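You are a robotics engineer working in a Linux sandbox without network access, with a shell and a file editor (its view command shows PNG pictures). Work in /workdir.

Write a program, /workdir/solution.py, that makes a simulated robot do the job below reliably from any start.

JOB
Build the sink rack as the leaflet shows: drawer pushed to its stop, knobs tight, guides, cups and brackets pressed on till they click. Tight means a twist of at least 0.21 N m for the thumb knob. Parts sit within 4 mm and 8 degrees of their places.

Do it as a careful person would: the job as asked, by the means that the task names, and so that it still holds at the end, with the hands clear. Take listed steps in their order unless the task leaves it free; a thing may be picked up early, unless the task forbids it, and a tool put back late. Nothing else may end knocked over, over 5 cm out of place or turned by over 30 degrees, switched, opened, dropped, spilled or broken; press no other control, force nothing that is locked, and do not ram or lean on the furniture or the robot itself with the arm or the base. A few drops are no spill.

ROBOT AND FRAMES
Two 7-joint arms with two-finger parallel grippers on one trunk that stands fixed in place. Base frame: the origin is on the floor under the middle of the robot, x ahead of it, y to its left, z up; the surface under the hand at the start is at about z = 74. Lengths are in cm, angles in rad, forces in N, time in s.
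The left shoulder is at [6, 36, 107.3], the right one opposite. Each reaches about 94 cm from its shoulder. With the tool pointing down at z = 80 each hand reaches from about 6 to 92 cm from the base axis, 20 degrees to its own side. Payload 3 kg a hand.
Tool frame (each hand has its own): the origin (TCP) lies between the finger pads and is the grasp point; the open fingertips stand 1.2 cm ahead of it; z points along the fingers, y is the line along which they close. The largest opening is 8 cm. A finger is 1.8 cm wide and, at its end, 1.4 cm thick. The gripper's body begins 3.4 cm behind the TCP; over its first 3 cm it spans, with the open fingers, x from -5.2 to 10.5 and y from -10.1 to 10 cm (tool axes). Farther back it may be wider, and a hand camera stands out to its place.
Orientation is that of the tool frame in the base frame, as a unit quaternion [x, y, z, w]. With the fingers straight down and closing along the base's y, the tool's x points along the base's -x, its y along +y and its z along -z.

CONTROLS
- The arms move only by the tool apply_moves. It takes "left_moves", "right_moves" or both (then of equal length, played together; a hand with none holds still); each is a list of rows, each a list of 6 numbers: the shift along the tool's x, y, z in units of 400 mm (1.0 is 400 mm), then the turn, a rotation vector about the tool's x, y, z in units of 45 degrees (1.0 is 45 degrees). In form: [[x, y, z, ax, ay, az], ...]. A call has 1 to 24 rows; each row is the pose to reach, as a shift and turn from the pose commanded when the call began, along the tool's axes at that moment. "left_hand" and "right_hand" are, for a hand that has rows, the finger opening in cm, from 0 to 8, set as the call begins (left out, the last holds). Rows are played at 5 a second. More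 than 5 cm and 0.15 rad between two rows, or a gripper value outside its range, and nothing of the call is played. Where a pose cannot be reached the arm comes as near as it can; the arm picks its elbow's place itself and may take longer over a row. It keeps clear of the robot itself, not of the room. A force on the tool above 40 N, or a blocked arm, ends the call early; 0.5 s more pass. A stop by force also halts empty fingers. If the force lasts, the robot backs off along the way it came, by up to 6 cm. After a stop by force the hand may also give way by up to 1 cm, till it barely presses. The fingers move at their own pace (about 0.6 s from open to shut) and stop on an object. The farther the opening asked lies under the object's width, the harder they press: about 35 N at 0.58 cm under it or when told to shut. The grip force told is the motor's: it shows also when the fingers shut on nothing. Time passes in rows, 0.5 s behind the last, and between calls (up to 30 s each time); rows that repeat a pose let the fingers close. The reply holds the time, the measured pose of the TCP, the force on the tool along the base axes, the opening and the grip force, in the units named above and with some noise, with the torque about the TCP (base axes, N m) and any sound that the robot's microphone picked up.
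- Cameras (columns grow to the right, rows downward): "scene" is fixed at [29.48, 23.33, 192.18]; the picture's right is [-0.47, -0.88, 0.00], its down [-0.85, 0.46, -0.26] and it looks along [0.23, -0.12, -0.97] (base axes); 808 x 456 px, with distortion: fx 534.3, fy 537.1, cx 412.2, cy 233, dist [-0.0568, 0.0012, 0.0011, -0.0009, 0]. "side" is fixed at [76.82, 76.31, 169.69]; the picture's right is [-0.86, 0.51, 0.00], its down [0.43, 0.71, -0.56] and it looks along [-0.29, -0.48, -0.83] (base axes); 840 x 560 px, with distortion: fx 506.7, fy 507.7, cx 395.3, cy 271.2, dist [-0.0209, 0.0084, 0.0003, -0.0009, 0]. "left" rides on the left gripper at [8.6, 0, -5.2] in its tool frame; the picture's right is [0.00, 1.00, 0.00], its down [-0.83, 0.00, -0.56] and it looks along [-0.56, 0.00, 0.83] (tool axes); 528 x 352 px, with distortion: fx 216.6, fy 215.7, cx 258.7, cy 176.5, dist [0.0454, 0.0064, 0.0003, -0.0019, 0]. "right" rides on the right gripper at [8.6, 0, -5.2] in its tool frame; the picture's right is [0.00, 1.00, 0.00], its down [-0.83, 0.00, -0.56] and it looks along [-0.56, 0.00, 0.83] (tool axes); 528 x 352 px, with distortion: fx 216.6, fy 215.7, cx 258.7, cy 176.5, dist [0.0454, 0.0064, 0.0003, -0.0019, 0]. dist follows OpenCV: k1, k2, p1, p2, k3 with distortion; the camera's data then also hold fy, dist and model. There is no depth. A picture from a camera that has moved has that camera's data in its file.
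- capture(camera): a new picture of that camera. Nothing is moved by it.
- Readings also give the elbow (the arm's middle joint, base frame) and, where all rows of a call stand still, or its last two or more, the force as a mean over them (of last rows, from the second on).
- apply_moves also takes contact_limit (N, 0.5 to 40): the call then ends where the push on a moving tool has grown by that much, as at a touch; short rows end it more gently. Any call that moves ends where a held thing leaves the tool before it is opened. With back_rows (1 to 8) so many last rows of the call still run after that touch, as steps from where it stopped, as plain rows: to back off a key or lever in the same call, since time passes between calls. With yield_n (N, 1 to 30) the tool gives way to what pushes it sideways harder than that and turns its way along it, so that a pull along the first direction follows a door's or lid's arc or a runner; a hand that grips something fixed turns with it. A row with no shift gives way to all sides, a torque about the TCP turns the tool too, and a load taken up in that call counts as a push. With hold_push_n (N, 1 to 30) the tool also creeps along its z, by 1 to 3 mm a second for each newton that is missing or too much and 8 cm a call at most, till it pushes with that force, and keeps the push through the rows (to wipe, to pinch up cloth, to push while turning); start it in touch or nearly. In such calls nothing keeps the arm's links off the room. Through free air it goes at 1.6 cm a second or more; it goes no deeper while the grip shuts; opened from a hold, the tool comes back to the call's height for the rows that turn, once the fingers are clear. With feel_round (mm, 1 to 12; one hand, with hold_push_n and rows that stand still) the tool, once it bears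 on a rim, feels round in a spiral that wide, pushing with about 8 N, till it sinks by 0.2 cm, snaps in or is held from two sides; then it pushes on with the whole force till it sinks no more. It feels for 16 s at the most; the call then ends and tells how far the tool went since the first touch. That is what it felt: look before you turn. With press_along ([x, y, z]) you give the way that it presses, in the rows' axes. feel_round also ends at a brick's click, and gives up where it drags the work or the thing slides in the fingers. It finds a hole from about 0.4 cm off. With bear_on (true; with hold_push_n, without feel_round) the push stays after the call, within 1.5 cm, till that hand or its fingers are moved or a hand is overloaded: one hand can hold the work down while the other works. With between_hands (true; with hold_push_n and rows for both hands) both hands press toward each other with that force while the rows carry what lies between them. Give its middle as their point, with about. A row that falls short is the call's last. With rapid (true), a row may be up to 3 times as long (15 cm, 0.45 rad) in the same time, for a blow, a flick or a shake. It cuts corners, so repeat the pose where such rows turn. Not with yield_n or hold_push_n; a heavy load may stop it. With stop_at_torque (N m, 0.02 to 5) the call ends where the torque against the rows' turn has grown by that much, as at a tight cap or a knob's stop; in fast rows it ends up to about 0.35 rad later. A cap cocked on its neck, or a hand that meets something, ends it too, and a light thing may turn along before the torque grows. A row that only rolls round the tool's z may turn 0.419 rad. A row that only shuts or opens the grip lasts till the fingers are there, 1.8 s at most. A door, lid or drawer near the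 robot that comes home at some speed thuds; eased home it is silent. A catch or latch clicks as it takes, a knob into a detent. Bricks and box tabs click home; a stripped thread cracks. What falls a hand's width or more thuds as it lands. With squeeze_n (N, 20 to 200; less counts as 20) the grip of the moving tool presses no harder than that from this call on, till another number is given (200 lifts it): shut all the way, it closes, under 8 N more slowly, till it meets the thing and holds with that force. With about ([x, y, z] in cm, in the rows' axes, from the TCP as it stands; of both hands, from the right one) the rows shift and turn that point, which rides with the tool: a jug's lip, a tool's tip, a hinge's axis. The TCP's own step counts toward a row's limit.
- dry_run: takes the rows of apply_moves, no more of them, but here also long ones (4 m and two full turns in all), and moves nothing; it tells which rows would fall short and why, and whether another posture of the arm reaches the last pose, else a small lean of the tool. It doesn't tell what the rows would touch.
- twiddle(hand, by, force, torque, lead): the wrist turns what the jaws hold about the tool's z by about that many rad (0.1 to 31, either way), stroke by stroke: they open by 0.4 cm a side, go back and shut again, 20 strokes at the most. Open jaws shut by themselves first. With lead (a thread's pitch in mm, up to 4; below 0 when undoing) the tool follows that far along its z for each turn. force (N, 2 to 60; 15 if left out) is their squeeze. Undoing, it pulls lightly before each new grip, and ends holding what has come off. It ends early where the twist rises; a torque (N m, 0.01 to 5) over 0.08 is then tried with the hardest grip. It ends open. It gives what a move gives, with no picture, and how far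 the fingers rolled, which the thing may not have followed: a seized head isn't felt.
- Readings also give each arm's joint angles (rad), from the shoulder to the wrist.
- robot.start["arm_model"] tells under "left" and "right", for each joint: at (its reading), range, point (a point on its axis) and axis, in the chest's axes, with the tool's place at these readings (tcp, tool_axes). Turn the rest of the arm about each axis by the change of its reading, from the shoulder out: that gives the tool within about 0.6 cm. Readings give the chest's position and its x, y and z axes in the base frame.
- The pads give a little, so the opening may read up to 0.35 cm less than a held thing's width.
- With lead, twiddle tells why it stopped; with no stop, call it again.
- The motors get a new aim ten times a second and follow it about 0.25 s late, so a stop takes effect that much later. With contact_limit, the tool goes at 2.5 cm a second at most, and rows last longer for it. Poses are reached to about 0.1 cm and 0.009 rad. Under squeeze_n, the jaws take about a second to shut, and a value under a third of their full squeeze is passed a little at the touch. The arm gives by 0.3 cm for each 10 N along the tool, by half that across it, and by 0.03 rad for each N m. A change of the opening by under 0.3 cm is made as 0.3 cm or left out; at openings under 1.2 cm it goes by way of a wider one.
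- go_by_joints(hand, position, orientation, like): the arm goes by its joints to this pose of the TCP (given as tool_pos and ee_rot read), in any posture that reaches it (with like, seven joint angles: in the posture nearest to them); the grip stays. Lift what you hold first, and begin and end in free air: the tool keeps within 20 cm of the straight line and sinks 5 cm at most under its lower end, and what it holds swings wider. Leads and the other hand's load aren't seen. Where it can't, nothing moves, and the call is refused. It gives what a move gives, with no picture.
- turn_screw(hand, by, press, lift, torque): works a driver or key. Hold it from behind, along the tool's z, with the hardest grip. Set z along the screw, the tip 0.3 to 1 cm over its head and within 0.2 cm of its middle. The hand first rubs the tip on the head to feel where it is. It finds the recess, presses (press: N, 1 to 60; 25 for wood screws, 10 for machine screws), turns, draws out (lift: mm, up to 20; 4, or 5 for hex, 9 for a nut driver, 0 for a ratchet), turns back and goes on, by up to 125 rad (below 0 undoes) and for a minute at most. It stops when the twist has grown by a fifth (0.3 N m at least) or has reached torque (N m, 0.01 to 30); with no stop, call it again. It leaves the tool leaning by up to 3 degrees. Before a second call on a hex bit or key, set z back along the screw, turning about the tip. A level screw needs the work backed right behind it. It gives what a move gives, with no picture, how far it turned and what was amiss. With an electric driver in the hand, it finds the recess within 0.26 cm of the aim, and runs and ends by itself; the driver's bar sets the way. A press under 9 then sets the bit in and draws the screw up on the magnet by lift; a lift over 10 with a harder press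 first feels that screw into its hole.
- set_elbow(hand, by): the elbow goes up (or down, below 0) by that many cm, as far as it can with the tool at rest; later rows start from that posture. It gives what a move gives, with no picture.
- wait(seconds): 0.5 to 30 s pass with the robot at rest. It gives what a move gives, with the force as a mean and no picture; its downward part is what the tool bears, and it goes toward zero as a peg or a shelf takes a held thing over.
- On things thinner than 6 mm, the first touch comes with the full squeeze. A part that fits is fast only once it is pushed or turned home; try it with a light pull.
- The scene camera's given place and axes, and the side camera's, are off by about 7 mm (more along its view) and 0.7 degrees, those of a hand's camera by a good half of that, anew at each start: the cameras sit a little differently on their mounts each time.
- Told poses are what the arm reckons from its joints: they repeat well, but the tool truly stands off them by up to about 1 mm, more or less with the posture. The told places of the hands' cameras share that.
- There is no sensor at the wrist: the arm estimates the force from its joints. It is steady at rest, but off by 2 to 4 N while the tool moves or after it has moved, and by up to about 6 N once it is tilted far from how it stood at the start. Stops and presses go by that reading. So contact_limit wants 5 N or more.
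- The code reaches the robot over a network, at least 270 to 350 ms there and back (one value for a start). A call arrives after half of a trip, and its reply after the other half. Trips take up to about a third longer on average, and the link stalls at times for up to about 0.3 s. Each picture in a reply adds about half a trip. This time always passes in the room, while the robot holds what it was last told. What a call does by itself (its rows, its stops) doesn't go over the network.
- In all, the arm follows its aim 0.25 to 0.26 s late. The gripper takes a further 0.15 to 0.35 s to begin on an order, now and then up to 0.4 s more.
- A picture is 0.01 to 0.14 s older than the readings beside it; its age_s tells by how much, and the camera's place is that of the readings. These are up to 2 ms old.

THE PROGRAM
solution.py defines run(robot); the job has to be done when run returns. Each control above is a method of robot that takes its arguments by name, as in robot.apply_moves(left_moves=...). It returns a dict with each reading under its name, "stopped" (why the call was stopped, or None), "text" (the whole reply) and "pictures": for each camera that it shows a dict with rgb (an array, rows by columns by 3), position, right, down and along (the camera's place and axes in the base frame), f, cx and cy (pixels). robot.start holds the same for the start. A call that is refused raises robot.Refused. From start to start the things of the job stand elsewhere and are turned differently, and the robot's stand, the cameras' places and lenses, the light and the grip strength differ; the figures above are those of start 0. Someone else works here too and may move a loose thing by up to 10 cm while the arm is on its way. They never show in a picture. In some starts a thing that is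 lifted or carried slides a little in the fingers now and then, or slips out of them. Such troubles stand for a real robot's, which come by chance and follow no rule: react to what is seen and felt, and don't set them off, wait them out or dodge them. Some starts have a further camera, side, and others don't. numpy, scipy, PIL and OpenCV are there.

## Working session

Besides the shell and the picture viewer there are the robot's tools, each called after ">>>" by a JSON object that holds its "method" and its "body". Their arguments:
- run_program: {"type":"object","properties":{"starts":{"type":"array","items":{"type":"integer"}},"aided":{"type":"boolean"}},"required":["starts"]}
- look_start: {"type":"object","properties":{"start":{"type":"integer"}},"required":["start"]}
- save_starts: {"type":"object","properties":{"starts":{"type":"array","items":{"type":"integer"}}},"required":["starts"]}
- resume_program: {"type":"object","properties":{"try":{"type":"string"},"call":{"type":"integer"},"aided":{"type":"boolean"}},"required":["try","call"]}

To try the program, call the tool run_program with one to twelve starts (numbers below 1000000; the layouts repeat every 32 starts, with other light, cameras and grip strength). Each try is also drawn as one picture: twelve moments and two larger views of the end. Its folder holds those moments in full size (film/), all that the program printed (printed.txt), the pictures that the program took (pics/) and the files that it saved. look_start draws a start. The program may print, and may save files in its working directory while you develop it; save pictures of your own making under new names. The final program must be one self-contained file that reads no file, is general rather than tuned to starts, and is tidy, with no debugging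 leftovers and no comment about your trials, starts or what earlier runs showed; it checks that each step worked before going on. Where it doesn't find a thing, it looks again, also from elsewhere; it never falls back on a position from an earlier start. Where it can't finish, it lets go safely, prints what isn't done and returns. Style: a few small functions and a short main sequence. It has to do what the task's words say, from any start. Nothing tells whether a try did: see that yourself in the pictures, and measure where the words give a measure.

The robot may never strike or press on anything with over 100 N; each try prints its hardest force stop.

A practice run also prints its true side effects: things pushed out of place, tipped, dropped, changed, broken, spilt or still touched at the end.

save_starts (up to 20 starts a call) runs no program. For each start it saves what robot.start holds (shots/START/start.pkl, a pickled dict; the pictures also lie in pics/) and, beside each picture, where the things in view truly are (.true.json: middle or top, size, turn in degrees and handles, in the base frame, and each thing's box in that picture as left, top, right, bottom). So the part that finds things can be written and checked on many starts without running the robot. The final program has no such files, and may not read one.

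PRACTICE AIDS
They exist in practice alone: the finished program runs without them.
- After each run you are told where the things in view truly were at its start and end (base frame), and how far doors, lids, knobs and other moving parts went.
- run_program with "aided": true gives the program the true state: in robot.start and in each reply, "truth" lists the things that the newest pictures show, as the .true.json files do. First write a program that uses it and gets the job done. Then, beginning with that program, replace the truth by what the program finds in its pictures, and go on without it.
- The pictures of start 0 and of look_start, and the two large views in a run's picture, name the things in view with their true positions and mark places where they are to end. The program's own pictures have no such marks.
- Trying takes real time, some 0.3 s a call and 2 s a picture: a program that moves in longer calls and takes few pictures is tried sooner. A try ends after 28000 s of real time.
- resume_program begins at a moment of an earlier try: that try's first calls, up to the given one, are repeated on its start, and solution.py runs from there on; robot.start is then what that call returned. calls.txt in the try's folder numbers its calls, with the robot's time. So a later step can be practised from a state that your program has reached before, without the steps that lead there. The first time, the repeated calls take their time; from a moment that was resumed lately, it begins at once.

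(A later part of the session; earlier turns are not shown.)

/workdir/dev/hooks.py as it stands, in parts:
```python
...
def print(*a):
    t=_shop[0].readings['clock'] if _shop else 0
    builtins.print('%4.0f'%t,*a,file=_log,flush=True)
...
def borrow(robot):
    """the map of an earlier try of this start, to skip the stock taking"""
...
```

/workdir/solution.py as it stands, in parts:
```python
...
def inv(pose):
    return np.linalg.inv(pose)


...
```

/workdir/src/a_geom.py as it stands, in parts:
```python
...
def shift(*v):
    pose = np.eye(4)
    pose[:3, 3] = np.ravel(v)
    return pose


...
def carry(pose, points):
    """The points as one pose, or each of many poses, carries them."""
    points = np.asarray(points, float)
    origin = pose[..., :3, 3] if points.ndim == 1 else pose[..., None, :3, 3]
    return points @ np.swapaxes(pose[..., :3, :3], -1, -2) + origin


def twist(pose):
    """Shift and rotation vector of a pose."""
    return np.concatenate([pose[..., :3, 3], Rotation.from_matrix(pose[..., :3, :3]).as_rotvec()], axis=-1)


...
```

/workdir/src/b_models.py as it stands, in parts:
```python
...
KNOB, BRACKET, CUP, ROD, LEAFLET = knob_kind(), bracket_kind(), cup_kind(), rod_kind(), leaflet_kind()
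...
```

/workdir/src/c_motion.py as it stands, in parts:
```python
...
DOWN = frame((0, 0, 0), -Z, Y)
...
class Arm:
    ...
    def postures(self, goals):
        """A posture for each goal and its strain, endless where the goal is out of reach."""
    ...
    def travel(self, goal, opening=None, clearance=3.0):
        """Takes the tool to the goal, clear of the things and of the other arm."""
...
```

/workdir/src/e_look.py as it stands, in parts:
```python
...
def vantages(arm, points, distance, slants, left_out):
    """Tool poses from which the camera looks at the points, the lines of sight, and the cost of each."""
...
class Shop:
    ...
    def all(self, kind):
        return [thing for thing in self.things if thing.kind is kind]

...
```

```bash
cd /workdir; cat src/d_vision.py
```

```text
# ------------------------------------------------------------------ pictures

MOUNT = frame((8.64, 0, -5.22), (-0.5623, 0, 0.8269), np.array([-0.8269, 0, -0.5623]))
ANY = (-2, -1, 998, 999)
TINTS = {  # ramps up and down over hue (degrees), saturation and lightness; 'dark' goes by the surroundings
    'white': (ANY, (-2, -1, 0.05, 0.1), (0.6, 0.8, 998, 999)),
    'pale': (ANY, (-2, -1, 0.1, 0.15), (0.28, 0.4, 998, 999)),
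    'dark': (ANY, (-2, -1, 0.15, 0.28), (-2, -1, 0.53, 0.7)),
    'grey': ((208, 228, 290, 310), (0.025, 0.055, 0.16, 0.24), (0.25, 0.36, 998, 999)),
    'beige': ((48, 56, 74, 88), (0.08, 0.16, 0.42, 0.55), (0.25, 0.42, 998, 999)),
    'wood': ((47, 54, 66, 71), (0.2, 0.32, 998, 999), ANY),
    'brass': ((63, 69, 90, 100), (0.28, 0.48, 998, 999), ANY),
    'orange': ((16, 27, 47, 53), (0.18, 0.36, 998, 999), ANY),
    'green': ((95, 115, 172, 188), (0.05, 0.12, 998, 999), ANY),
    'blue': ((190, 205, 260, 280), (0.22, 0.34, 998, 999), ANY),
    'red': ((0, 8, 30, 36), (0.22, 0.36, 998, 999), ANY),
}


def fill(canvas, pixels, value):
    cv2.fillConvexPoly(canvas, cv2.convexHull((pixels * 16).astype(np.int32)), value, shift=4)


class View:
    """A picture from a hand's camera, freed of the lens's distortion. `free` marks the pixels that show the room."""

    def __init__(self, arm, picture):
        self.arm, self.tints = arm, {}
        self.tool = frame(picture['position'], picture['along'], np.array(picture['down'])) @ inv(MOUNT)
        self.tool[:3, 3] = arm.pose[:3, 3]
        self.lens = np.array([[picture['f'], 0, picture['cx']], [0, picture['fy'], picture['cy']], [0, 0, 1]])
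        raw = np.ascontiguousarray(picture['rgb'], np.uint8)
        self.size = raw.shape[1::-1]
        maps = cv2.initUndistortRectifyMap(self.lens, np.array(picture['dist']), None, self.lens, self.size, cv2.CV_32FC1)
        self.rgb = cv2.remap(raw, *maps, cv2.INTER_CUBIC, borderMode=cv2.BORDER_REPLICATE)
        free = cv2.remap(np.ones(raw.shape[:2], np.uint8), *maps, cv2.INTER_NEAREST)
        for piece in finger_pieces(arm.width):
            fill(free, self.pixels(carry(self.tool, piece.corners)), 0)
        self.free = cv2.erode(free, np.ones((7, 7)), borderValue=0)
        self.hands = [Thing(hand_kind(round(arm.other.width, 1)), arm.other.pose)]
        self.blot = 71 if arm.load or arm.other.load else int(1100 / (self.eye[2] - TABLE)) | 1
        samples = raw[::4, ::4].reshape(-1, 3).astype(np.float32)
        samples = samples[samples.max(1) < 252]
        self.white = samples[samples.min(1) >= np.percentile(samples.min(1), 90)].mean(0)

    @property
    def pose(self):
        return self.tool @ MOUNT @ self.arm.camera_fix

    @property
    def eye(self):
        return self.pose[:3, 3]

    @property
    def matrix(self):
        return self.lens @ inv(self.pose)[:3]

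    def pixels(self, points):
        seen = carry(self.matrix, points)
        return seen[..., :2] / np.maximum(seen[..., 2:], 0.2)

    def shows(self, points):
        columns, rows = np.clip(self.pixels(points).round(), 0, np.subtract(self.size, 1)).astype(int).T
        return (self.free[rows, columns] > 0) & (carry(self.matrix, points)[:, 2] > 3)

    def smooth(self):
        return cv2.GaussianBlur(self.rgb.astype(np.float32), (0, 0), 0.7) / self.white

    def tint(self, name):
        """How surely each pixel has that tint, from 0 to 255."""
        if not self.tints:
            red, green, blue = cv2.split(np.log(self.smooth() + 0.02))
            saturation, hue = cv2.cartToPolar(red - green, green - blue, angleInDegrees=True)
            surroundings = cv2.morphologyEx(green, cv2.MORPH_CLOSE, np.ones((self.blot, self.blot)))
            for tint, ramps in TINTS.items():
                sure, lightness = 255, np.exp(green - 0.65 * surroundings * (tint == 'dark'))
                for value, (a, b, c, d) in zip((hue, saturation, lightness), ramps):
                    sure = sure * np.clip(np.minimum((value - a) / (b - a), (d - value) / (d - c)), 0, 1)
                self.tints[tint] = sure.astype(np.uint8)
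        return self.tints[name]

    def hidden(self, points, things):
        """Which of the points lie behind the things or the other hand."""
        eye, hidden = self.eye, np.zeros(len(points), bool)
        rays = unit(points - eye)
        for thing in things + self.hands:
            to_thing, back = thing.middle - eye, inv(thing.pose)
            near = np.linalg.norm(np.cross(rays, to_thing), axis=1) < thing.kind.shape.radius + 0.2
            hidden[near] |= thing.kind.shape.hides(carry(back, points[near]), carry(back, eye), thing.kind.margin)
        return hidden


def blank(canvas, matrix, things, tints, over=np.inf):
    """Sets to zero where the things show one of the tints, or stand higher than `over`."""
    for thing in things:
        for corners, tint in thing.kind.shape.patches:
            if tint in tints and tint != 'white' or (corners @ thing.pose[2, :3]).max() + thing.pose[2, 3] > over:
                seen = carry(matrix @ thing.pose, corners)
                if seen[:, 2].min() > 2:
                    fill(canvas, seen[:, :2] / seen[:, 2:], 0)


def plan(views, tint, height, known=()):
    """Map, on the relief's grid, of how surely the views agree on a tint at that height that no known thing explains."""
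    cells = np.array([[0, Relief.CELL, Relief.CORNER[0]], [Relief.CELL, 0, Relief.CORNER[1]], [0, 0, height], [0, 0, 1]])
    total, count = np.zeros(Relief.SIZE, np.float32), np.full(Relief.SIZE, 0.5, np.float32)
    for view in views:
        shown, new = view.free.copy(), np.ones_like(view.free)
        blank(shown, view.matrix, known, [], height + 3)
        blank(new, view.matrix, [*known, *view.hands], [tint])
        layers = shown, view.tint(tint) * shown * cv2.erode(new, np.ones((5, 5)))
        free, sure = (cv2.warpPerspective(layer, view.matrix @ cells, Relief.SIZE[::-1], flags=cv2.WARP_INVERSE_MAP | 1)
                      for layer in layers)
        total += sure
        count += free
    return total / count / 255


def spots(views, tint, height, size, known):
    """Places where a patch of that tint and about that size stands out, the clearest first."""
    coarse = 2 * Relief.CELL
    sure = cv2.resize(plan(views, tint, height, known), None, fx=0.5, fy=0.5, interpolation=cv2.INTER_AREA)
    peaks = cv2.GaussianBlur(sure, (0, 0), 0.35 * size / coarse) - cv2.GaussianBlur(sure, (0, 0), 1.1 * size / coarse)
    cells = np.argwhere((peaks > 0.025) & (peaks == cv2.dilate(peaks, np.ones((9, 9)))))
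    return [np.r_[Relief.CORNER + (cell + 0.25) * coarse, height] for cell in cells[np.argsort(-peaks[tuple(cells.T)])]]


# ------------------------------------------------------------------ finding things by their tints

class Judge:
    """Tells how well a kind of thing, in poses near one place, agrees with the tints in the views."""
    TILE = 96

    def __init__(self, kind, middle, views, others, most=4, margin=1):
        self.shape, self.tints = kind.shape, sorted({patch[1] for patch in kind.shape.patches})
        self.reach = max(1.25 * kind.shape.radius + 1, kind.shape.radius + margin)
        probes = middle + 0.4 * kind.shape.radius * np.array([X, -X, Y, -Y])
        views = sorted((view for view in views if view.shows(probes).any()), key=lambda view: np.linalg.norm(view.eye - middle))
        tiles = sorted((self.tile(view, middle, others) for view in views[:most + 2]), key=lambda tile: -tile[0])[:most]
        self.views = [tile[1] for tile in tiles]
        if tiles:
            self.matrices, self.eyes, free, sure = (np.array(column) for column in list(zip(*tiles))[2:])
            self.free, self.sure = np.vstack(free), [np.vstack(sure[:, k]).astype(np.float32) for k in range(len(self.tints))]

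    def tile(self, view, middle, others):
        """Worth, view, camera, free pixels and tints of a small picture that is centred on the place."""
        eye, size = view.eye, (self.TILE, self.TILE)
        distance = np.linalg.norm(middle - eye)
        focal, half = self.TILE / 2 * distance / self.reach, self.TILE / 2
        matrix = np.array([[focal, 0, half], [0, focal, half], [0, 0, 1]]) @ inv(frame(eye, middle - eye, view.pose[:3, 1]))[:3]
        warp = view.matrix[:, :3] @ inv(matrix[:, :3])
        free, *sure = (cv2.warpPerspective(layer, warp, size, flags=cv2.WARP_INVERSE_MAP | 1)
                       for layer in [view.free] + [view.tint(tint) for tint in self.tints])
        grid = np.mgrid[1:self.TILE:3, 1:self.TILE:3][::-1].reshape(2, -1).T
        rays = np.c_[grid, np.ones(len(grid))] @ inv(matrix[:, :3]).T
        depths = np.clip((eye[2] - middle[2]) / np.maximum(-rays[:, 2], 1e-3), distance / 2, distance + self.reach)
        hidden = view.hidden(eye + rays * depths[:, None], others).reshape(self.TILE // 3, -1)
        free[np.kron(hidden, np.ones((3, 3))) > 0] = 0
        blank(free, matrix, others + view.hands, self.tints)
        free = cv2.erode(free, np.ones((5, 5)))
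        near = [np.maximum(0, 1 - cv2.distanceTransform((layer * free < 128).view(np.uint8), cv2.DIST_L2, 3) / 14) for layer in sure]
        return free[24:-24, 24:-24].mean() ** 2 / distance, view, matrix, eye, free, np.stack([np.divide(sure, 255), near], -1)

    def score(self, pose):
        """From 0 to 1: how much more each tint shows inside its outline than round it."""
        if not self.views:
            return 0
        corners = carry(pose, self.shape.patch_corners)
        seen = carry(self.matrices, corners)
        pixels = np.clip(seen[..., :2] / np.maximum(seen[..., 2:], 0.2), -200, 300)
        farthest = np.maximum.reduceat(np.linalg.norm(corners - self.eyes[:, None], axis=2), self.shape.patch_firsts[:-1], axis=1)
        canvas = np.zeros((len(self.views), self.TILE, self.TILE), np.uint8)
        for tile, points, order in zip(canvas, pixels, np.argsort(-farthest)):
            for k in order:
                fill(tile, points[slice(*self.shape.patch_firsts[k:k + 2])], 1 + self.tints.index(self.shape.patches[k][1]))
        total, weights = 0, 1e-6
        for k, sure in enumerate(self.sure):
            outline = (canvas.reshape(self.free.shape) == k + 1).view(np.uint8)
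            inside, ring = outline & self.free, (cv2.dilate(outline, np.ones((9, 9))) - outline) & self.free
            (within, near), round_it = cv2.mean(sure, inside)[:2], cv2.mean(sure, ring)[0]
            share = cv2.countNonZero(inside) / (cv2.countNonZero(outline) + 1)
            weight = min(1, cv2.countNonZero(outline) * (2 * self.reach / self.TILE) ** 2 / len(self.views) / 1.5)
            total += weight * max(within - round_it, 0.3 * near * (1 - round_it)) * min(1, 2 * share)
            weights += weight
        return total / weights - max(0, TABLE - 0.3 - corners[:, 2].min()) / 3

    def climb(self, pose, spread, steps, basis=None):
        """The best score and pose that random steps of shrinking size find."""
        best, step = self.score(pose), None
        for size in np.geomspace(1.2, 0.25, steps):
            if step is None:
                step = RANDOM.normal(size=6) * spread * size * (RANDOM.random(6) < 0.6)
                if basis is not None:
                    step = basis @ step
                elif RANDOM.random() < 0.25:
                    step[:3] = 2 * step[0] * unit(pose[:3, RANDOM.integers(3)] * (1, 1, 0))
            trial = nudged(pose, carry(pose, self.shape.middle), step)
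            score = self.score(trial)
            best, pose, step = (score, trial, step) if score > best else (best, pose, None)
        return best, pose


def nudged(pose, pivot, step):
    return shift(pivot) @ untwist(step) @ shift(-pivot) @ pose


def floor_at(things, spot):
    """Height of the table, or of the highest floor of a thing, under the spot."""
    floors = [thing.pose[2, 3] + FLOORS[thing.kind] for thing in things if thing.kind in FLOORS
              and (np.abs(carry(inv(thing.pose), spot)[:2]) < thing.kind.shape.corners.max(0)[:2]).all()]
    return max([TABLE] + [floor for floor in floors if floor < spot[2] + 1])


def resting(kind, ways, points, spot, floor):
    """The poses in which the thing lies in one of the ways on the floor, with one of those points of it over the spot."""
    poses = []
    for way, yaw, point in itertools.product(ways, kind.yaws, np.atleast_2d(points)):
        pose = turn(Z, yaw) @ way
        poses.append(shift(*(spot - carry(pose, point))[:2], floor - carry(pose, kind.shape.corners)[:, 2].min()) @ pose)
    return poses


def guesses(kind, poses, views, others, count, steps, known=()):
    """The best of the poses, unlike each other and improved, with their scores; the best first."""
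    judge = Judge(kind, carry(np.array(poses), kind.shape.middle).mean(0), views, others, 3 if count > 1 else 2)
    scores, starts = np.array([judge.score(pose) for pose in poses]), list(known)
    for k in np.argsort(-scores):
        if len(starts) < count and scores[k] > 0.05 and all(kind.angle(poses[k], other) > 30 for other in starts):
            starts.append(poses[k])
    return sorted((judge.climb(pose, kind.spread(pose), steps) for pose in starts), key=lambda guess: -guess[0])


# ------------------------------------------------------------------ fitting edges

def edge_samples(thing, view, others, reach):
    """For the edge points that show: edge strength across each, by half pixels, and how they move in the picture
    with the thing (the first six columns) and with the camera."""
    shape, camera = thing.kind.shape, view.pose
    index, bounds = shape.seen_from(carry(inv(thing.pose), camera[:3, 3]))
    points = carry(thing.pose, shape.points[index])
    keep = view.shows(points) & ~view.hidden(points, others)
    index, bounds, points = index[keep], bounds[keep], points[keep]
    pixels, seen = view.pixels(points), carry(inv(camera), points)
    along = unit(view.pixels(points + 0.01 * shape.along[index] @ thing.pose[:3, :3].T) - pixels)
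    across = along[:, ::-1] * (1, -1)
    steps = np.arange(-reach - 0.5, reach + 0.6, 0.5)
    places = (pixels[:, None] + steps[:, None] * across[:, None])[:, None] + (np.arange(-1, 2)[:, None] * along[:, None])[:, :, None]
    if not len(points):
        return np.zeros((0, len(steps) - 2)), np.zeros((0, 12))
    colours = cv2.remap(view.smooth(), places.reshape(len(points), -1, 2).astype(np.float32), None, cv2.INTER_CUBIC,
                        borderMode=cv2.BORDER_REPLICATE).reshape(len(points), 3, -1, 3).mean(1)
    strength = np.linalg.norm(colours[:, 2:] - colours[:, :-2], axis=2)
    slope = across * view.lens.diagonal()[:2] / seen[:, 2:]
    by_camera = np.c_[slope, -(slope * seen[:, :2]).sum(1) / seen[:, 2]]
    by_room = by_camera @ camera[:3, :3].T
    return strength, np.c_[by_room, np.cross(points - thing.middle, by_room), -by_camera, -np.cross(seen, by_camera)]


def ridges(strength):
    """Edge strength, capped and measured against its surroundings."""
    capped = (strength / (strength + 0.08)).astype(np.float32)
    return capped - cv2.GaussianBlur(capped, (0, 1), 5, borderType=cv2.BORDER_REPLICATE)


def best_step(strength, moves, spread):
    """The step, drawn round zero with that spread, that lays the points on the strongest edges."""
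    gain, middle, rows = ridges(strength), strength.shape[1] // 2, np.arange(len(strength))
    mean, scatter = np.zeros(len(spread)), np.eye(len(spread))
    for blur in (3, 3, 2, 2, 1.5, 1, 1, 0.5):
        draws = RANDOM.multivariate_normal(mean, scatter, 250, method='cholesky')
        columns = np.clip(np.rint(2 * (draws * spread) @ moves.T).astype(int) + middle, 0, 2 * middle)
        scores = cv2.GaussianBlur(gain, (0, 1), blur)[rows, columns].mean(1) - 0.001 * (draws ** 2).sum(1)
        elite = draws[np.argsort(-scores)[:25]]
        scatter = 0.8 * np.cov((elite - mean).T, ddof=0) + 0.2 * scatter + 1e-6 * np.eye(len(spread))
        mean = elite.mean(0)
    return mean * spread


def nearest_edges(strength):
    """Offset (pixels) and weight of the edge nearest to each point."""
    offsets, rows = (np.arange(1, strength.shape[1] - 1) - strength.shape[1] // 2) / 2, np.arange(len(strength))
    inner = strength[:, 1:-1]
    merit = ((inner >= strength[:, :-2]) & (inner > strength[:, 2:])) * inner * np.exp(-0.5 * (offsets / 1.2) ** 2)
    peak = merit.argmax(1)
    before, at, after = (strength[rows, peak + k] for k in range(3))
    offset = offsets[peak] + 0.25 * (before - after) / np.minimum(before - 2 * at + after, -1e-6)
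    weight = (merit[rows, peak] > 0) * at ** 2 / (at ** 2 + 0.05 ** 2) / (1 + (offset / 0.9) ** 2) ** 2
    return np.where(weight > 0, offset, 0), weight


def weakest_agreement(moves, weights):
    """How well the edges agree that fix the thing along the line where they agree least."""
    ways, few = unit(moves[:, :3]), 2 * np.eye(3)
    return eigh(ways.T * weights @ ways + few * weights.mean(), ways.T @ ways + few, eigvals_only=True)[0]


def fit(thing, views, others, spread, basis=np.eye(6), camera_spread=np.zeros(6), searches=(1, 0.35)):
    """Moves the thing, and with a camera spread the first view's camera, till its edges lie on those in the views.
    `spread` is how far off it may be along the axes of `basis`. Returns how well the edges agree, from 0 to 1."""
    arm, spread = views[0].arm, np.r_[spread, camera_spread]
    scale = np.eye(12) * spread
    scale[:6, :6] = basis @ scale[:6, :6]
    scale, gone, agreement = scale[:, spread > 0], np.zeros((spread > 0).sum()), 0
    for search in (*searches, 0, 0, 0, 0):
        samples = [edge_samples(thing, view, others, 14 if search else 3) for view in views]
        strength, moves = (np.vstack(column) for column in zip(*samples))
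        if len(strength) < 12:
            return 0
        if search:
            some = RANDOM.permutation(len(moves))[:900]
            step = best_step(strength[some], moves[some] @ scale, np.full(len(gone), search))
        else:
            offsets, weights = nearest_edges(strength)
            weighted, agreement = (moves @ scale).T * weights, weakest_agreement(moves, weights)
            step = np.linalg.solve(weighted @ moves @ scale + 4 * np.eye(len(gone)), weighted @ offsets - 4 * gone)
        gone += step
        thing.pose = nudged(thing.pose, thing.middle, scale[:6] @ step)
        arm.camera_fix = arm.camera_fix @ untwist(scale[6:] @ step)
    return agreement


def telling(thing, views, others):
    """From 0.5 to 1: how far the views agree that it is dark where the thing has its telltales."""
    points, darkness = carry(thing.pose, np.reshape(thing.kind.telltales, (-1, 3))), [1]
    for view in views if len(points) else ():
        columns, rows = view.pixels(points[view.shows(points) & ~view.hidden(points, others)]).round().astype(int).T
        darkness.extend(cv2.dilate(view.tint('dark'), np.ones((3, 3)))[rows, columns] / 255)
    return 0.5 + 0.5 * np.mean(darkness) ** 2


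def merit(thing, views, others, spread=None):
    """Fits the thing to the best of the views and tells, from 0 to about 1, how well tints and edges then agree."""
    judge = Judge(thing.kind, thing.middle, views, others)
    if not judge.views:
        return 0
    agreement = fit(thing, judge.views, others, thing.kind.slack(thing.pose) if spread is None else spread)
    return np.sqrt(max(judge.score(thing.pose), 0) * agreement) * telling(thing, judge.views, others) / thing.kind.plain


def refit(thing, views, others):
    """Fits a thing that can only have moved along the table."""
    return merit(thing, views, others, thing.kind.slack(thing.pose) * (1, 1, 0, 0, 0, 1))


def level(kind, pose):
    """The pose of a round thing, spun so that its grips stand upright."""
    if kind.spin is None:
        return pose
    return max((pose @ spin for spin in turns(kind.spin, 120)), key=lambda spun: spun[2, :3] @ np.cross(Y, kind.spin))


def laid_flat(thing, others):
    """The thing in the nearest pose in which it rests flat on what is under it, and by how many degrees that tilts it."""
    kind, pose = thing.kind, level(thing.kind, thing.pose)
    up = max((pose[:3, :3] @ (rest @ inv(same))[2, :3] for rest in kind.rests for same in kind.alike), key=lambda up: up[2])
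    tilt = np.arccos(min(up[2], 1))
    pose = nudged(pose, thing.middle, np.r_[0, 0, 0, unit(np.cross(up, Z)) * tilt])
    return Thing(kind, raised(pose, floor_at(others, thing.middle) - carry(pose, kind.shape.corners)[:, 2].min())), np.degrees(tilt)


def settle(thing, views, others):
    """Like `merit`, but takes the thing to lie flat unless the views speak against that."""
    worth = merit(thing, views, others)
    flat, tilt = laid_flat(thing, others)
    flat_worth = merit(flat, views, others, thing.kind.slack(flat.pose) * (1, 1, 0.3, 0, 0, 1)) if tilt < 25 else 0
    if flat_worth > 0.9 * worth and not clashes(flat, others):
        thing.pose = flat.pose
        return max(worth, flat_worth)
    thing.pose = level(thing.kind, thing.pose)
    return 0.95 * worth


def clashes(thing, others):
    """Whether the thing would fill room that another fills."""
    points = carry(thing.pose, thing.kind.shape.points[::5])
    return any((other.kind.shape.depth(carry(inv(other.pose), points)) < -0.2).mean() > 0.2 for other in others
               if np.linalg.norm(other.middle - thing.middle) < other.kind.shape.radius + 1)


def weighed(kind, poses, views, others):
    """Merit and fitted pose for each of the poses."""
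    things = [Thing(kind, pose) for pose in poses]
    return [(settle(thing, views, others) * (not clashes(thing, others)), thing.pose) for thing in things]


def best_of(found):
    return max([(0, None), *found], key=lambda entry: entry[0])


def resolve(kind, pose, views, others):
    """The merit and the likeliest pose of a thing that lies about where that pose says, in whatever way."""
    found = [(0, pose)]
    for count, steps in ((4, 40), (6, 50)) if kind.leans else ((3, 70),):
        middle = carry(found[0][1], kind.shape.middle)
        poses = resting(kind, kind.rests + kind.leans, kind.shape.middle, middle, floor_at(others, middle))
        found = guesses(kind, poses, views, others, count, steps, [guess[1] for guess in found[:2]])
    return best_of(weighed(kind, [pose for score, pose in found[:3] if score > 0.8 * found[0][0]], views, others))


def sightings(kind, views, others, allowed):
    """Rough poses in which the views seem to show a thing of that kind at an allowed spot, the likeliest first."""
    found = []
    for tint, points, size in kind.cues:
        heights = [TABLE + 0.2 + carry(rest, points)[..., 2].mean() - carry(rest, kind.shape.corners)[:, 2].min() for rest in kind.rests]
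        heights = [max(heights), min(heights)] if np.ptp(heights) > 4 else [np.median(heights)]
        heights += [heights[-1] + other.pose[2, 3] - TABLE for other in others if other.kind is SHELF and other.fitted]
        for height in heights:
            for spot in list(filter(allowed, spots(views, tint, height, size, others)))[:20]:
                found += guesses(kind, resting(kind, kind.rests, points, spot, floor_at(others, spot)), views, others, 1, 30)
    things = [Thing(kind, pose) for score, pose in sorted(found, key=lambda guess: -guess[0])[:10] if score > 0.15]
    return [thing.pose for thing in sorted(things, key=lambda thing: -merit(thing, views, others))]


def search(kind, views, others, allowed, known=(), tries=3):
    """The merit and the pose of the clearest thing of that kind that the views show, at a known pose or elsewhere."""
    def leads():
        yield from known
        yield from sightings(kind, views, others, allowed)

    best, tried = best_of(weighed(kind, known, views, others)), []
    for pose in leads() if best[0] < CLEAR else ():
        middle = carry(pose, kind.shape.middle)
        if all(np.linalg.norm(middle - place) > 0.8 for place in tried):
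            tried.append(middle)
            worth, pose = resolve(kind, pose, views, others)
            DEBUG > 1 and print('    ', kind.name, middle.round(1), round(worth, 2))
            best = best_of([best, (worth and worth * allowed(carry(pose, kind.shape.middle)), pose)])
        if len(tried) == tries or best[0] > CLEAR:
            break
    return best_of([best, *weighed(kind, [best[1] @ twin for twin in kind.twins if best[0] > DOUBTFUL / 2], views, others)])


DOUBTFUL, SURE, CLEAR = 0.42, 0.6, 0.8
```

```bash
cd /workdir; for f in hooks m_try sim plan build lg sh off cmp ed lib; do echo "#### $f"; cat dev/$f.py; done
```

```text
#### hooks
import os,pickle,time,builtins,traceback
START=int(os.getcwd().split('start')[-1]) if 'start' in os.getcwd() else -1
_log=open('log.txt','w'); _states=[]; _shop=[]
DEBUG=1
KINDS={k:v for k,v in list(globals().items()) if isinstance(v,Kind)}; KNAME={v:k for k,v in KINDS.items()}
def print(*a):
    t=_shop[0].readings['clock'] if _shop else 0
    builtins.print('%4.0f'%t,*a,file=_log,flush=True)
def say(*a): print(*a); builtins.print(*a)
def state_of(shop):
    pack=lambda t:(KNAME[t.kind],t.pose.copy(),t.fitted)
    return dict(clock=shop.readings['clock'],calls=shop.ncalls,things=[pack(t) for t in shop.things],
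      arms={a.side:dict(pose=a.pose,width=a.width,fix=a.camera_fix,hold=a.hold,load=a.load and pack(a.load),joints=a.joints) for a in shop.arms})
_init,_call,_capture=Shop.__init__,Shop.call,capture
def _i(self,robot): _init(self,robot); self.ncalls=0; _shop[:]=[self]
def _c(self,name,**kw):
    self.ncalls+=1; r=_call(self,name,**kw)
    for l in r.get('text','').split('\n'):
        if 'heard' in l: print('SOUND',l[:100])
    if r.get('stopped') and ('contact_limit' not in kw or 'left the' in r['stopped']): print('STOP',self.ncalls,r['stopped'][:150])
    return r
Shop.__init__,Shop.call=_i,_c
def capture(arm):
    v=_capture(arm); s=state_of(arm.shop); s['side']=arm.side; _states.append(s); v.number=arm.shop.ncalls
    with open('states.pkl','ab') as f: pickle.dump(s,f)
    return v
def snapshot(shop,name='end'):
    s=state_of(shop); s.update(table=None if shop.table is None else shop.table.astype(np.float16),ground=shop.ground.astype(np.float16)); pickle.dump(s,open(name+'.pkl','wb'))
def checkpoint(shop,name):
    if not any(a.load for a in shop.arms) or 1:
        shop.call('wait',seconds=0.5)
    d=dict(state_of(shop),table=None if shop.table is None else shop.table.astype(np.float16),ground=shop.ground.astype(np.float16),fitted=[t.fitted for t in shop.things],
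           start={k:v for k,v in shop.first.items() if k!='pictures'},grips={a.side:a.load and vars(a.grip) for a in shop.arms},
           extra={k:getattr(shop,k) for k in getattr(shop,'KEEP',())})
    pickle.dump(d,open('cp_%s.pkl'%name,'wb')); print('CHECKPOINT',name,shop.ncalls)
def restore(robot):
    import json
    if 'arm_model' in robot.start and robot.start['clock']<1: shop=Shop(robot); shop.first=robot.start; return shop,None
    import glob
    cps=[(f,pickle.load(open(f,'rb'))) for f in glob.glob('/workdir/runs/*_start%d/cp_*.pkl'%START)]
    f,d=min(cps,key=lambda c:abs(c[1]['clock']-robot.start['clock'])+np.abs(c[1]['arms']['left']['joints']-robot.start['left_joint angles']).sum()*20+np.abs(c[1]['arms']['right']['joints']-robot.start['right_joint angles']).sum()*20)
    class R: start=d['start']
    shop=Shop(R); shop.robot=robot; shop.first=d['start']; shop.readings.update(robot.start); shop.ncalls=d['calls']
    mk=lambda p:Thing(KINDS[p[0]],p[1])
    shop.things=[mk(p) for p in d['things']]
    for t,k in zip(shop.things,d['fitted']): t.fitted=k
    for a in shop.arms:
        s=d['arms'][a.side]; a.camera_fix,a.hold=s['fix'],s['hold']
        if s['load']: a.load=mk(s['load']); a.grip=Grip(**d['grips'][a.side])
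    shop.table,shop.ground,shop.known=d['table'] if d['table'].dtype!=np.uint8 else d['table']*20.-10,d['ground'].astype(np.float32),True
    shop.__dict__.update(d.get('extra',{}))
    say('resumed',f,d['clock'],robot.start['clock']); return shop,f.split('cp_')[-1][:-4]

def brief(reply):
    return ' | '.join(l for l in reply['text'].split('\n') if not l.startswith(('left_','right_','chest','clock')) and 'joints allow' not in l).replace('; the commanded pose is now the measured one','')

def borrow(robot):
    """the map of an earlier try of this start, to skip the stock taking"""
    import glob
    f=sorted(glob.glob('/workdir/runs/*_start%d/cp_0.pkl'%START))
    f=[x for x in f if os.path.dirname(x)!=os.getcwd()][-1]; d=pickle.load(open(f,'rb')); shop=Shop(robot); shop.first=robot.start
    shop.things=[Thing(KINDS[p[0]],p[1],p[2]) for p in d['things']]
    for a in shop.arms: a.camera_fix=d['arms'][a.side]['fix']
    shop.table,shop.ground,shop.known=d['table'] if d['table'].dtype!=np.uint8 else d['table']*20.-10,d['ground'].astype(np.float32),True
    return shop
#### m_try
def run(robot):
    shop,name=restore(robot); t=time.process_time()
    try:
        if name is None: take_stock(shop); name='0'
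        for k in range(int(name),LAST):
            checkpoint(shop,k)
            for attempt in range(4):
                try: mount(shop,STEPS[k]); break
                except Trouble as e: say(k,e)
            else:
                if k<12 or any(a.load for a in shop.arms): break
        checkpoint(shop,k+1)
    except Exception: say(traceback.format_exc())
    snapshot(shop); say('cpu',round(time.process_time()-t))
LAST=17
#### sim
"""plays the planner on saved maps, with the motions faked"""
from plan import *
import lib; g=vars(lib); LOG=[]
def f_scrut(shop,thing): return []
def f_pick(shop,thing,views,to_go=0):
    cost,arm,grip=best_pick(shop.arms,thing,shop.things,to_go)
    if np.isinf(cost): raise Trouble('NO WAY %s %s'%(thing.kind.name,thing.middle.round(1)))
    if grip.cost>4.5 or cost>14: LOG.append('%s%s w%.1f c%.0f/%.0f'%(thing.kind.name,thing.middle[:2].round(),grip.width,grip.cost,cost))
    shop.things.remove(thing); arm.load,arm.grip,arm.hold=thing,grip,inv(grip.pose); return arm
def f_draw(arm,thing,pin,views,way):
    LOG.append('DRAG %s%s by %s'%(thing.kind.name,thing.middle[:2].round(),way[:2].round())); arm.shop.move(thing,laid_flat(Thing(thing.kind,shift(way)@thing.pose),arm.shop.without(thing))[0].pose)
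_goal=[None]
def f_travel(self,goal,*a): _goal[0]=goal
def f_creep(arm,goal,*a): return False
def f_let(arm):
    t,arm.load=arm.load,None; m=t.middle; t.pose=raised(_goal[0],-2.5)@arm.hold; arm.shop.things.append(t); LOG.append('aside %s%s>%s'%(t.kind.name,m[:2].round(),t.middle[:2].round()))
def f_mount(shop,step):
    place=place_of(shop,step)
    if not shop.loose(step.kind): LOG.append('-'+step.kind.name); shop.things.append(Thing(step.kind,place,True)); return
    tg=costs_to_go(shop,step.kind,place)
    if np.isinf(tg).all(): raise Trouble('NOPLACE')
    arm=take(shop,step.kind,tg); t,arm.load=arm.load,None; t.pose,t.fitted=place,True; shop.things.append(t)
Arm.travel=f_travel; Arm.withdraw=lambda *a:None
g.update(scrutinise=f_scrut,pick_up=f_pick,draw_along=f_draw,creep=f_creep,let_go=f_let,mount=f_mount,find_rack=lambda *a:None,print=lambda *a:LOG.append('!'+str(a[0])) if '!'+str(a[0]) not in LOG else None)
def go(s,f):
    shop=shop_of(f); LOG.clear(); t=time.process_time()
    for x in list(shop.things):
        if x.middle[0]>105: shop.things.remove(x)
        elif x.kind in COUNTS and not x.fitted:
            fl,a=laid_flat(x,shop.without(x))
            if a<6 and abs(fl.middle[2]-x.middle[2])<.3: x.pose=fl.pose
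    for k,step in enumerate(STEPS):
        if not persist(shop,step):
            LOG.append('FAILED %d'%k); shop.things.remove(shop.loose(step.kind)[0]); shop.things.append(Thing(step.kind,place_of(shop,step),True))
    print(s,'(%.0fs)'%(time.process_time()-t),'; '.join(LOG).replace('.]',']').replace('. ',' ').replace('[ ','['),flush=True)
if __name__=='__main__':
    M=maps()
    for s in ([int(a) for a in sys.argv[1:]] or M): go(s,M[s])
#### plan
"""offline planner statistics from cp_0 maps"""
from off import *
import sys,lib
def shop_of(f):
    d=pickle.load(open(f,'rb'))
    class R: start=d['start']
    shop=Shop(R); shop.things=[Thing(globals()[p[0]],p[1].copy(),p[2]) for p in d['things']]; shop.known=True
    shop.table=d['table'] if d['table'].dtype!=np.uint8 else d['table']*20.-10; shop.ground=d['ground'].astype(np.float32)
    return shop
def maps():
    m={}
    for f in sorted(glob.glob('/workdir/runs/*/cp_0.pkl')): m[int(f.split('start')[1].split('/')[0])%32]=f
    return dict(sorted(m.items()))
def play(s,f):
    shop=shop_of(f); out=[]; first=shop_of(f)
    for k,step in enumerate(STEPS):
        place=place_of(shop,step); tg=costs_to_go(shop,step.kind,place)
        if not shop.loose(step.kind): out.append('%d %s MISSING'%(k,step.kind.name)); shop.things.append(Thing(step.kind,place,True)); continue
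        c,thing,arm,grip=best_pick(shop,shop.loose(step.kind),tg)
        if not np.isfinite(tg).any(): out.append('%d %s NOPLACE'%(k,step.kind.name))
        elif c>14:
            t0=min(first.all(step.kind),key=lambda t:np.linalg.norm(t.middle-thing.middle)); c0=best_pick(first,[t0],tg)[0]
            out.append('%d %s %s %.0f (at start %.0f)'%(k,step.kind.name,thing.middle.round(1),c,c0))
        thing.pose=place; thing.fitted=True
    print(s,shop.all(BASE)[0].middle[:2].round(),'; '.join(out),flush=True)
if __name__=='__main__':
    M=maps()
    for s in ([int(a) for a in sys.argv[1:]] or M): play(s,M[s])
#### build
import glob,sys
parts=[open(f).read() for f in sorted(glob.glob('/workdir/src/[a-z]_*.py'))]
for f in sys.argv[1:]: parts.append('\n\n'+open(f).read())
open('/workdir/solution.py','w').write(''.join(parts))
compile(''.join(parts),'s','exec'); print(''.join(parts).count('\n'),'lines')
#### lg
import sys,glob,re
run,start=sys.argv[1:3]; t0=float(sys.argv[3]) if len(sys.argv)>3 else 0; t1=float(sys.argv[4]) if len(sys.argv)>4 else 1e9; w=int(sys.argv[5]) if len(sys.argv)>5 else 170
on=False
for l in open('/workdir/runs/%03d_start%s/log.txt'%(int(run),start)):
    m=re.match(r'\s*(\d+) ',l)
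    if m: on=t0<=float(m.group(1))<=t1
    if on: print(re.sub(r' +',' ',l.rstrip())[:w])
#### sh
from off import *
import sys
a=sys.argv[1:]; show(int(a[0]),int(a[1]),float(a[2]),float(a[3]),int(a[4]) if len(a)>4 else 3,float(a[5]) if len(a)>5 else 1.0,model=len(a)<7)
#### off
"""offline views from saved pictures"""
from lib import *
import json,glob,time,pickle
from crop import pics,grid
class FakeArm:
    def __init__(s,side): s.side=side; s.camera_fix=SAME; s.width=8.0; s.other=s; s.pose=SAME; s.load=None
class Far: load=None; width=8.0; pose=shift(0,0,300)
def load_views(files,width=8.0):
    arms={k:FakeArm(k) for k in('left','right')}; out=[]
    for f in files:
        d=json.load(open(f[:-4]+'.json')); d['rgb']=cv2.imread(f)[:,:,::-1]; a=arms['left' if 'left' in f.split('/')[-1] else 'right']; a.width=width
        a.pose=frame(d['position'],d['along'],np.array(d['down']))@inv(MOUNT); a.other=Far; v=View(a,d); v.name=f; out.append(v)
    return out
def truth(s): 
    T={}
    for f in glob.glob(f'/workdir/shots/{s%32}/pics/*.true.json'):
        for t in json.load(open(f))['things']: T[(t['name'],tuple(t['centre']))]=t
    return list(T.values())
def draw(view,things,s=1.0,g=1.2,mask=False):
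    im=cv2.resize(view.rgb[:,:,::-1],None,fx=s,fy=s,interpolation=cv2.INTER_CUBIC); im=(255*(im/255.)**(1/g)).astype(np.uint8)
    if mask: im[cv2.resize(view.free,im.shape[1::-1])==0,2]=160
    for t in things:
        sh=t.kind.shape; i,c=sh.seen_from(carry(inv(t.pose),view.pose[:3,3])); P=carry(t.pose,sh.points[i]); P=P[view.shows(P)]
        P=P[~view.hidden(P,[o for o in things if o is not t])]
        for u in (view.pixels(P)+0.5)*s-0.5: cv2.circle(im,(int(u[0]*16),int(u[1]*16)),10,(255,255,0),-1,cv2.LINE_AA,4)
    return im
def zoom(view,things,centre,half,size=400,g=1.3):
    u=view.pixels(np.array(centre,float)); r=half*216/max(3,carry(inv(view.pose),centre)[2]); s=size/2/r
    M=np.array([[s,0,size/2-s*u[0]],[0,s,size/2-s*u[1]]]); im=cv2.warpAffine(view.rgb[:,:,::-1],M,(size,size),flags=cv2.INTER_CUBIC); im=(255*(im/255.)**(1/g)).astype(np.uint8)
    for t in things:
        sh=t.kind.shape; i,c=sh.seen_from(carry(inv(t.pose),view.pose[:3,3])); P=carry(t.pose,sh.points[i]); P=P[view.shows(P)]
        P=P[~view.hidden(P,[o for o in things if o is not t])]
        for u in view.pixels(P)@M[:,:2].T+M[:,2]: cv2.circle(im,(int(u[0]*16),int(u[1]*16)),14,(255,255,0),-1,cv2.LINE_AA,4)
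    return im
class Run:
    """views and states of a try"""
    def __init__(s,run,start=None):
        s.dir=glob.glob('/workdir/runs/%03d_start%s*'%(run,'' if start is None else start))[0] if start is None else '/workdir/runs/%03d_start%d'%(run,start)
        s.states=[]; f=open(s.dir+'/states.pkl','rb')
        try:
            while 1: s.states.append(pickle.load(f))
        except EOFError: pass
        s.files=[p for p in sorted(glob.glob(s.dir+'/pics/*.png'),key=lambda f:int(f.split('/')[-1].split('_')[0])) if '/000_' not in p][-len(s.states):]
        s.arms={k:FakeArm(k) for k in('left','right')}; s.arms['left'].other=s.arms['right']; s.arms['right'].other=s.arms['left']
        s.calls=[t['calls'] for t in s.states]; s.clocks=[t['clock'] for t in s.states]
        try: s.end=pickle.load(open(s.dir+'/end.pkl','rb'))
        except Exception: s.end=s.states[-1]
    def view(s,i,fix=None):
        st=s.states[i]
        for k,a in s.arms.items():
            d=st['arms'][k]; a.pose,a.width,a.hold=d['pose'],d['width'],d['hold']; a.load=d['load'] and s.thing(d['load']); a.camera_fix=s.end['arms'][k]['fix']
        d=json.load(open(s.files[i][:-4]+'.json')); d['rgb']=cv2.imread(s.files[i])[:,:,::-1]; v=View(s.arms[st['side']],d); v.i=i; v.clock=st['clock']; return v
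    def at(s,t0,t1=None): return [s.view(i) for i,c in enumerate(s.clocks) if t0<=c<=(t1 or t0+1)]
    def before(s,t,n): return [s.view(i) for i in [i for i,c in enumerate(s.clocks) if c<=t+0.6][-n:]]
    def thing(s,p): return Thing(globals()[p[0]],p[1].copy(),p[2])
    def things(s,i=None): return [s.thing(p) for p in (s.end if i is None else s.states[i])['things']]
def label(im,text): cv2.putText(im,text,(4,14),0,0.5,(0,0,255),1); return im
def save(ims,n,name='a'): cv2.imwrite('/workdir/v/%s.png'%name,grid(ims,n))

def held(r,i):
    """the loads as known just after picture i"""
    st=r.states[i]; nx=r.states[min(i+1,len(r.states)-1)]; out=[]
    for k,d in st['arms'].items():
        if d['load']: out.append(Thing(globals()[d['load'][0]],d['pose']@(nx['arms'][k]['hold'] if nx['arms'][k]['load'] else d['hold'])))
    return out
def show(run,start,t0,t1,n=3,s=1.0,name='a',model=True,step=1):
    r=Run(run,start); ims=[]
    for v in r.at(t0,t1)[::step]:
        ims.append(label(draw(v,(r.things(min(v.i+1,len(r.states)-1))+held(r,v.i)) if model else [],s),'%d %s'%(v.clock,v.arm.side)))
    save(ims,n,name); return r
#### cmp
"""compares the map of cp_0 with the truth"""
from off import *
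import sys
def cmp(run,s):
    d=pickle.load(open('/workdir/runs/%03d_start%d/cp_0.pkl'%(run,s),'rb')); T=[Thing(globals()[p[0]],p[1]) for p in d['things']]; out=[]
    for x in truth(s):
        n=x['name'].split()[-1]; e=min([np.linalg.norm(t.middle-x['centre']) for t in T if t.kind.name==n]+[99]) if n!='drawer' else 0
        if e>0.45 and n in [k.name for k in COUNTS]: out.append('%s %s %.1f'%(n,x['centre'],e))
    print(run,s,round(d['clock']),{k.name:COUNTS[k]-sum(t.kind is k for t in T) for k in COUNTS if COUNTS[k]!=sum(t.kind is k for t in T)},out)
if __name__=='__main__':
  for f in sorted(glob.glob('/workdir/runs/%03d_start*/cp_0.pkl'%int(sys.argv[1])),key=lambda f:int(f.split('start')[1].split('/')[0])): cmp(int(sys.argv[1]),int(f.split('start')[1].split('/')[0]))
#### ed
def sub(f,a,b,n=1):
    f='/workdir/src/'+f if '/' not in f else f
    s=open(f).read(); assert a in s,(f,a); open(f,'w').write(s.replace(a,b,n))
def cut(f,a,b,new):
    """replace from marker a up to (not including) marker b"""
    f='/workdir/src/'+f if '/' not in f else f
    s=open(f).read(); i=s.index(a); j=s.index(b,i+1) if b else len(s); open(f,'w').write(s[:i]+new+s[j:])
#### lib
"""loads the src modules into one namespace"""
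import glob as _g
for _f in sorted(_g.glob('/workdir/src/[a-z]_*.py')): exec(compile(open(_f).read(),_f,'exec'),globals())
np.set_printoptions(precision=2,suppress=True,linewidth=200)
```

```bash
cd /workdir; grep -H -E "falls short|cannot get|refused" runs/01[5-9]_start*/log.txt | cut -c1-260 | head -30; ls runs | tail -40 | tr '\n' ' '; cat runs/017_start3/log.txt 2>/dev/null | tail -5; df -h /workdir | tail -1; du -sh runs
```

```text
runs/016_start3/log.txt:1506 the right arm cannot get there
runs/016_start3/log.txt:1507 the right arm cannot get there
runs/017_start12/log.txt: 250 the left arm falls short
runs/017_start18/log.txt: 397 the left arm falls short
runs/017_start18/log.txt: 423 the left arm falls short
runs/017_start18/log.txt: 455 the left arm falls short
runs/017_start18/log.txt: 485 the left arm falls short
runs/017_start18/log.txt: 511 the left arm falls short
runs/017_start6/log.txt: 236 the left arm falls short
runs/017_start6/log.txt: 241 the left arm falls short
012_start0 012_start13 012_start21 012_start26 012_start31 012_start5 013_start0 013_start1 013_start2 013_start5 014_start5 015_start1 015_start11 015_start17 015_start3 015_start5 015_start8 016_start3 017_start12 017_start14 017_start15 017_start18 017_start19 017_start20 017_start22 017_start23 017_start4 017_start6 017_start7 017_start9 018_start1 018_start11 018_start17 018_start3 018_start4 018_start5 019_start1 019_start17 019_start3 019_start5 /dev/vda        252G  3.0G   79G   4% /
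1.2G	runs
```

```bash
cd /workdir; for d in runs/017_start*; do echo $d $(grep CHECKPOINT $d/log.txt | head -1) $(grep cpu $d/log.txt); done; grep CHECKPOINT runs/016_start3/log.txt | tr '\n' ';'; grep CHECKPOINT runs/015_start3/log.txt | tr '\n' ';'; nproc; free -g
```

```text
runs/017_start12 463 CHECKPOINT 0 162 463 cpu 98
runs/017_start14 321 CHECKPOINT 0 126 321 cpu 82
runs/017_start15 265 CHECKPOINT 0 100 265 cpu 65
runs/017_start18 638 CHECKPOINT 0 236 638 cpu 122
runs/017_start19 282 CHECKPOINT 0 106 282 cpu 73
runs/017_start20 334 CHECKPOINT 0 124 334 cpu 76
runs/017_start22 324 CHECKPOINT 0 119 324 cpu 78
runs/017_start23 271 CHECKPOINT 0 99 271 cpu 72
runs/017_start4 265 CHECKPOINT 0 99 265 cpu 69
runs/017_start6 308 CHECKPOINT 0 116 308 cpu 61
runs/017_start7 355 CHECKPOINT 0 128 355 cpu 96
runs/017_start9 275 CHECKPOINT 0 101 275 cpu 85
 890 CHECKPOINT 8 422;1192 CHECKPOINT 9 492;1499 CHECKPOINT 10 571;1807 CHECKPOINT 11 643;1829 CHECKPOINT 12 654;1973 CHECKPOINT 13 733;1996 CHECKPOINT 14 742;2091 CHECKPOINT 15 789;2111 CHECKPOINT 16 798;2139 CHECKPOINT 17 809; 304 CHECKPOINT 0 114; 431 CHECKPOINT 1 177; 567 CHECKPOINT 2 244; 616 CHECKPOINT 3 273; 673 CHECKPOINT 4 302; 728 CHECKPOINT 5 332; 779 CHECKPOINT 6 360; 827 CHECKPOINT 7 388; 888 CHECKPOINT 8 421;1019 CHECKPOINT 9 481;1162 CHECKPOINT 10 554;1327 CHECKPOINT 11 635;1462 CHECKPOINT 12 700;1576 CHECKPOINT 13 762;1622 CHECKPOINT 14 779;1683 CHECKPOINT 15 810;1718 CHECKPOINT 16 827;1772 CHECKPOINT 17 848;2
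               total        used        free      shared  buff/cache   available
Mem:               3           0           3           0           0           3
Swap:              0           0           0
```

```bash
cd /workdir; ls runs/017_start18 | head -20; python dev/lg.py 17 18 360 520 200; grep -n "" runs/017_start18/calls.txt | sed -n 150,175p | cut -c1-260
```

```text
calls.txt
cp_0.pkl
end.pkl
film
film.png
log.txt
pics
printed.txt
solution.py
states.pkl
 362 inspect bracket [ 33. -10.2 74.5] 2 0.86 [0.1 1. ]
 380 inspect bracket [ 33. -10.1 74.4] 3 0.56 [0.3 5.1]
 380 gather bracket 0.36 [ 32.7 -10.4 75.9]
 397 the left arm falls short
 397 inspect knob [30.8 32.3 75.4] 0 0 True
 412 inspect knob [30.8 32.3 75.4] 2 1.11 [0.1 1.2]
 423 the left arm falls short
 423 inspect knob [30.9 32.3 75.4] 0 0 True
 437 inspect knob [36.7 49.4 75.4] 2 0.88 [0. 0.2]
 455 the left arm falls short
 456 inspect knob [36.6 32.1 75.8] 2 1.05 [0.1 1.4]
 474 inspect knob [40.8 13.9 75.4] 2 0.67 [0.1 1.1]
 474 gather knob 1.09 [30.8 32.3 75.4]
 485 the left arm falls short
 485 inspect knob [30.8 32.3 75.4] 0 0 True
 500 inspect knob [30.8 32.3 75.4] 2 1.13 [0.1 1.1]
 511 the left arm falls short
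 511 inspect knob [30.9 32.3 75.4] 0 0 True
 511 gather knob 0.28 [ 55.6 -16.1 75.9]
150:150 408.3 s apply_moves
151:151 408.7 s capture
152:152 411.6 s apply_moves
153:153 411.9 s capture
154:154 414.4 s apply_moves
155:155 421.5 s go_by_joints
156:156 423.2 s apply_moves
157:157 424.7 s apply_moves
158:158 427.3 s go_by_joints
159:159 430.2 s apply_moves
160:160 430.5 s capture
161:161 435.8 s apply_moves
162:162 437.3 s apply_moves
163:163 437.7 s capture
164:164 441.7 s apply_moves
165:165 442.1 s capture
166:166 444.6 s apply_moves
167:167 452.2 s go_by_joints
168:168 454.7 s apply_moves
169:169 456.4 s apply_moves
170:170 456.7 s capture
171:171 459.4 s apply_moves
172:172 465.0 s go_by_joints
173:173 468.1 s apply_moves
174:174 468.5 s capture
175:175 473.6 s apply_moves
```

```bash
cd /workdir; cat > dev/m_dry.py <<'EOF'
def run(robot):
    shop=borrow(robot); arm=shop.arms[0]; out=[]
    arm.travel(shift(36,32,96)@DOWN)
    thing=min(shop.all(KNOB),key=lambda t:np.linalg.norm(t.middle-(30.8,32.3,75)))
    points=carry(thing.pose,thing.kind.shape.points[::len(thing.kind.shape.points)//14])
    tools,lines,costs=vantages(arm,points,10+thing.kind.shape.radius,(20,34,48),[thing])
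    J,_=arm.postures(tools)
    for k in np.argsort(costs)[:60]:
        if not np.isfinite(costs[k]): break
        rows=twist(inv(arm.pose)@tools[k][None])/np.repeat([40,np.pi/4],3)
        try: r=robot.dry_run(left_moves=rows.tolist())['text']
        except Exception as e: r='EXC '+str(e)
        print(k,costs[k].round(2),tools[k][:3,3].round(1),tools[k][:3,2].round(2),tools[k][:3,0].round(2),J[k].round(2),r.replace('\n',' | ')[:400])
    print(arm.limits.round(2).tolist())
EOF
python dev/build.py dev/hooks.py dev/m_dry.py
```

```text
2264 lines
```

>>> {"method": "run_program", "body": {"starts": [18]}}

```text
start 18: the program ran to its end; ended at 3 s after 4 calls; force stops 0; side effects: none; picture: runs/020_start18/film.png
truly, at the start (base frame, cm): rack base middle [54.2, 1.3, 75.9], turned -88.0 degrees; rack drawer middle [57.7, -24.0, 77.4], turned -90.0 degrees; rack post middle [45.3, 42.6, 81.4], turned -90.0 degrees; rack post middle [45.3, 36.2, 81.4], turned -90.0 degrees; rack post middle [45.3, 29.8, 81.4], turned -90.0 degrees; rack post middle [45.3, 23.4, 81.4], turned -90.0 degrees; rack shelf middle [57.3, 33.0, 76.0], turned -90.0 degrees; rag rod middle [32.0, -30.3, 74.7], turned 90.0 degrees; drawer guide middle [68.8, -36.9, 74.5], turned 41.0 degrees; drawer guide middle [69.3, -6.9, 74.5], turned -116.0 degrees; thumb knob middle [36.6, 32.1, 75.8], turned 13.0 degrees; thumb knob middle [30.9, 32.2, 75.4], turned -173.0 degrees; thumb knob middle [36.7, 49.4, 75.4], turned 157.0 degrees; thumb knob middle [40.8, 13.8, 75.4], turned 119.0 degrees; brush cup middle [40.5, -8.8, 76.4], turned 23.0 degrees; rail bracket middle [46.0, -25.8, 75.2], turned -41.0 degrees
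truly, at the end (base frame, cm): rack base middle [54.2, 1.3, 75.9], turned -88.0 degrees; rack drawer middle [57.7, -24.0, 77.4], turned -90.0 degrees; rack post middle [45.3, 42.6, 81.4], turned -90.0 degrees; rack post middle [45.3, 36.2, 81.4], turned -90.0 degrees; rack post middle [45.3, 29.8, 81.4], turned -90.0 degrees; rack post middle [45.3, 23.4, 81.4], turned -90.0 degrees; rack shelf middle [57.3, 33.0, 76.0], turned -90.0 degrees; rag rod middle [32.0, -30.3, 74.7], turned 90.0 degrees; drawer guide middle [68.8, -36.9, 74.5], turned 41.0 degrees; drawer guide middle [69.3, -6.9, 74.5], turned -116.0 degrees; thumb knob middle [36.6, 32.1, 75.8], turned 13.0 degrees; thumb knob middle [30.9, 32.2, 75.4], turned -173.0 degrees; thumb knob middle [36.7, 49.4, 75.4], turned 157.0 degrees; thumb knob middle [40.8, 13.8, 75.4], turned 119.0 degrees; brush cup middle [40.5, -8.8, 76.4], turned 23.0 degrees; rail bracket middle [46.0, -25.8, 75.2], turned -41.0 degrees
```

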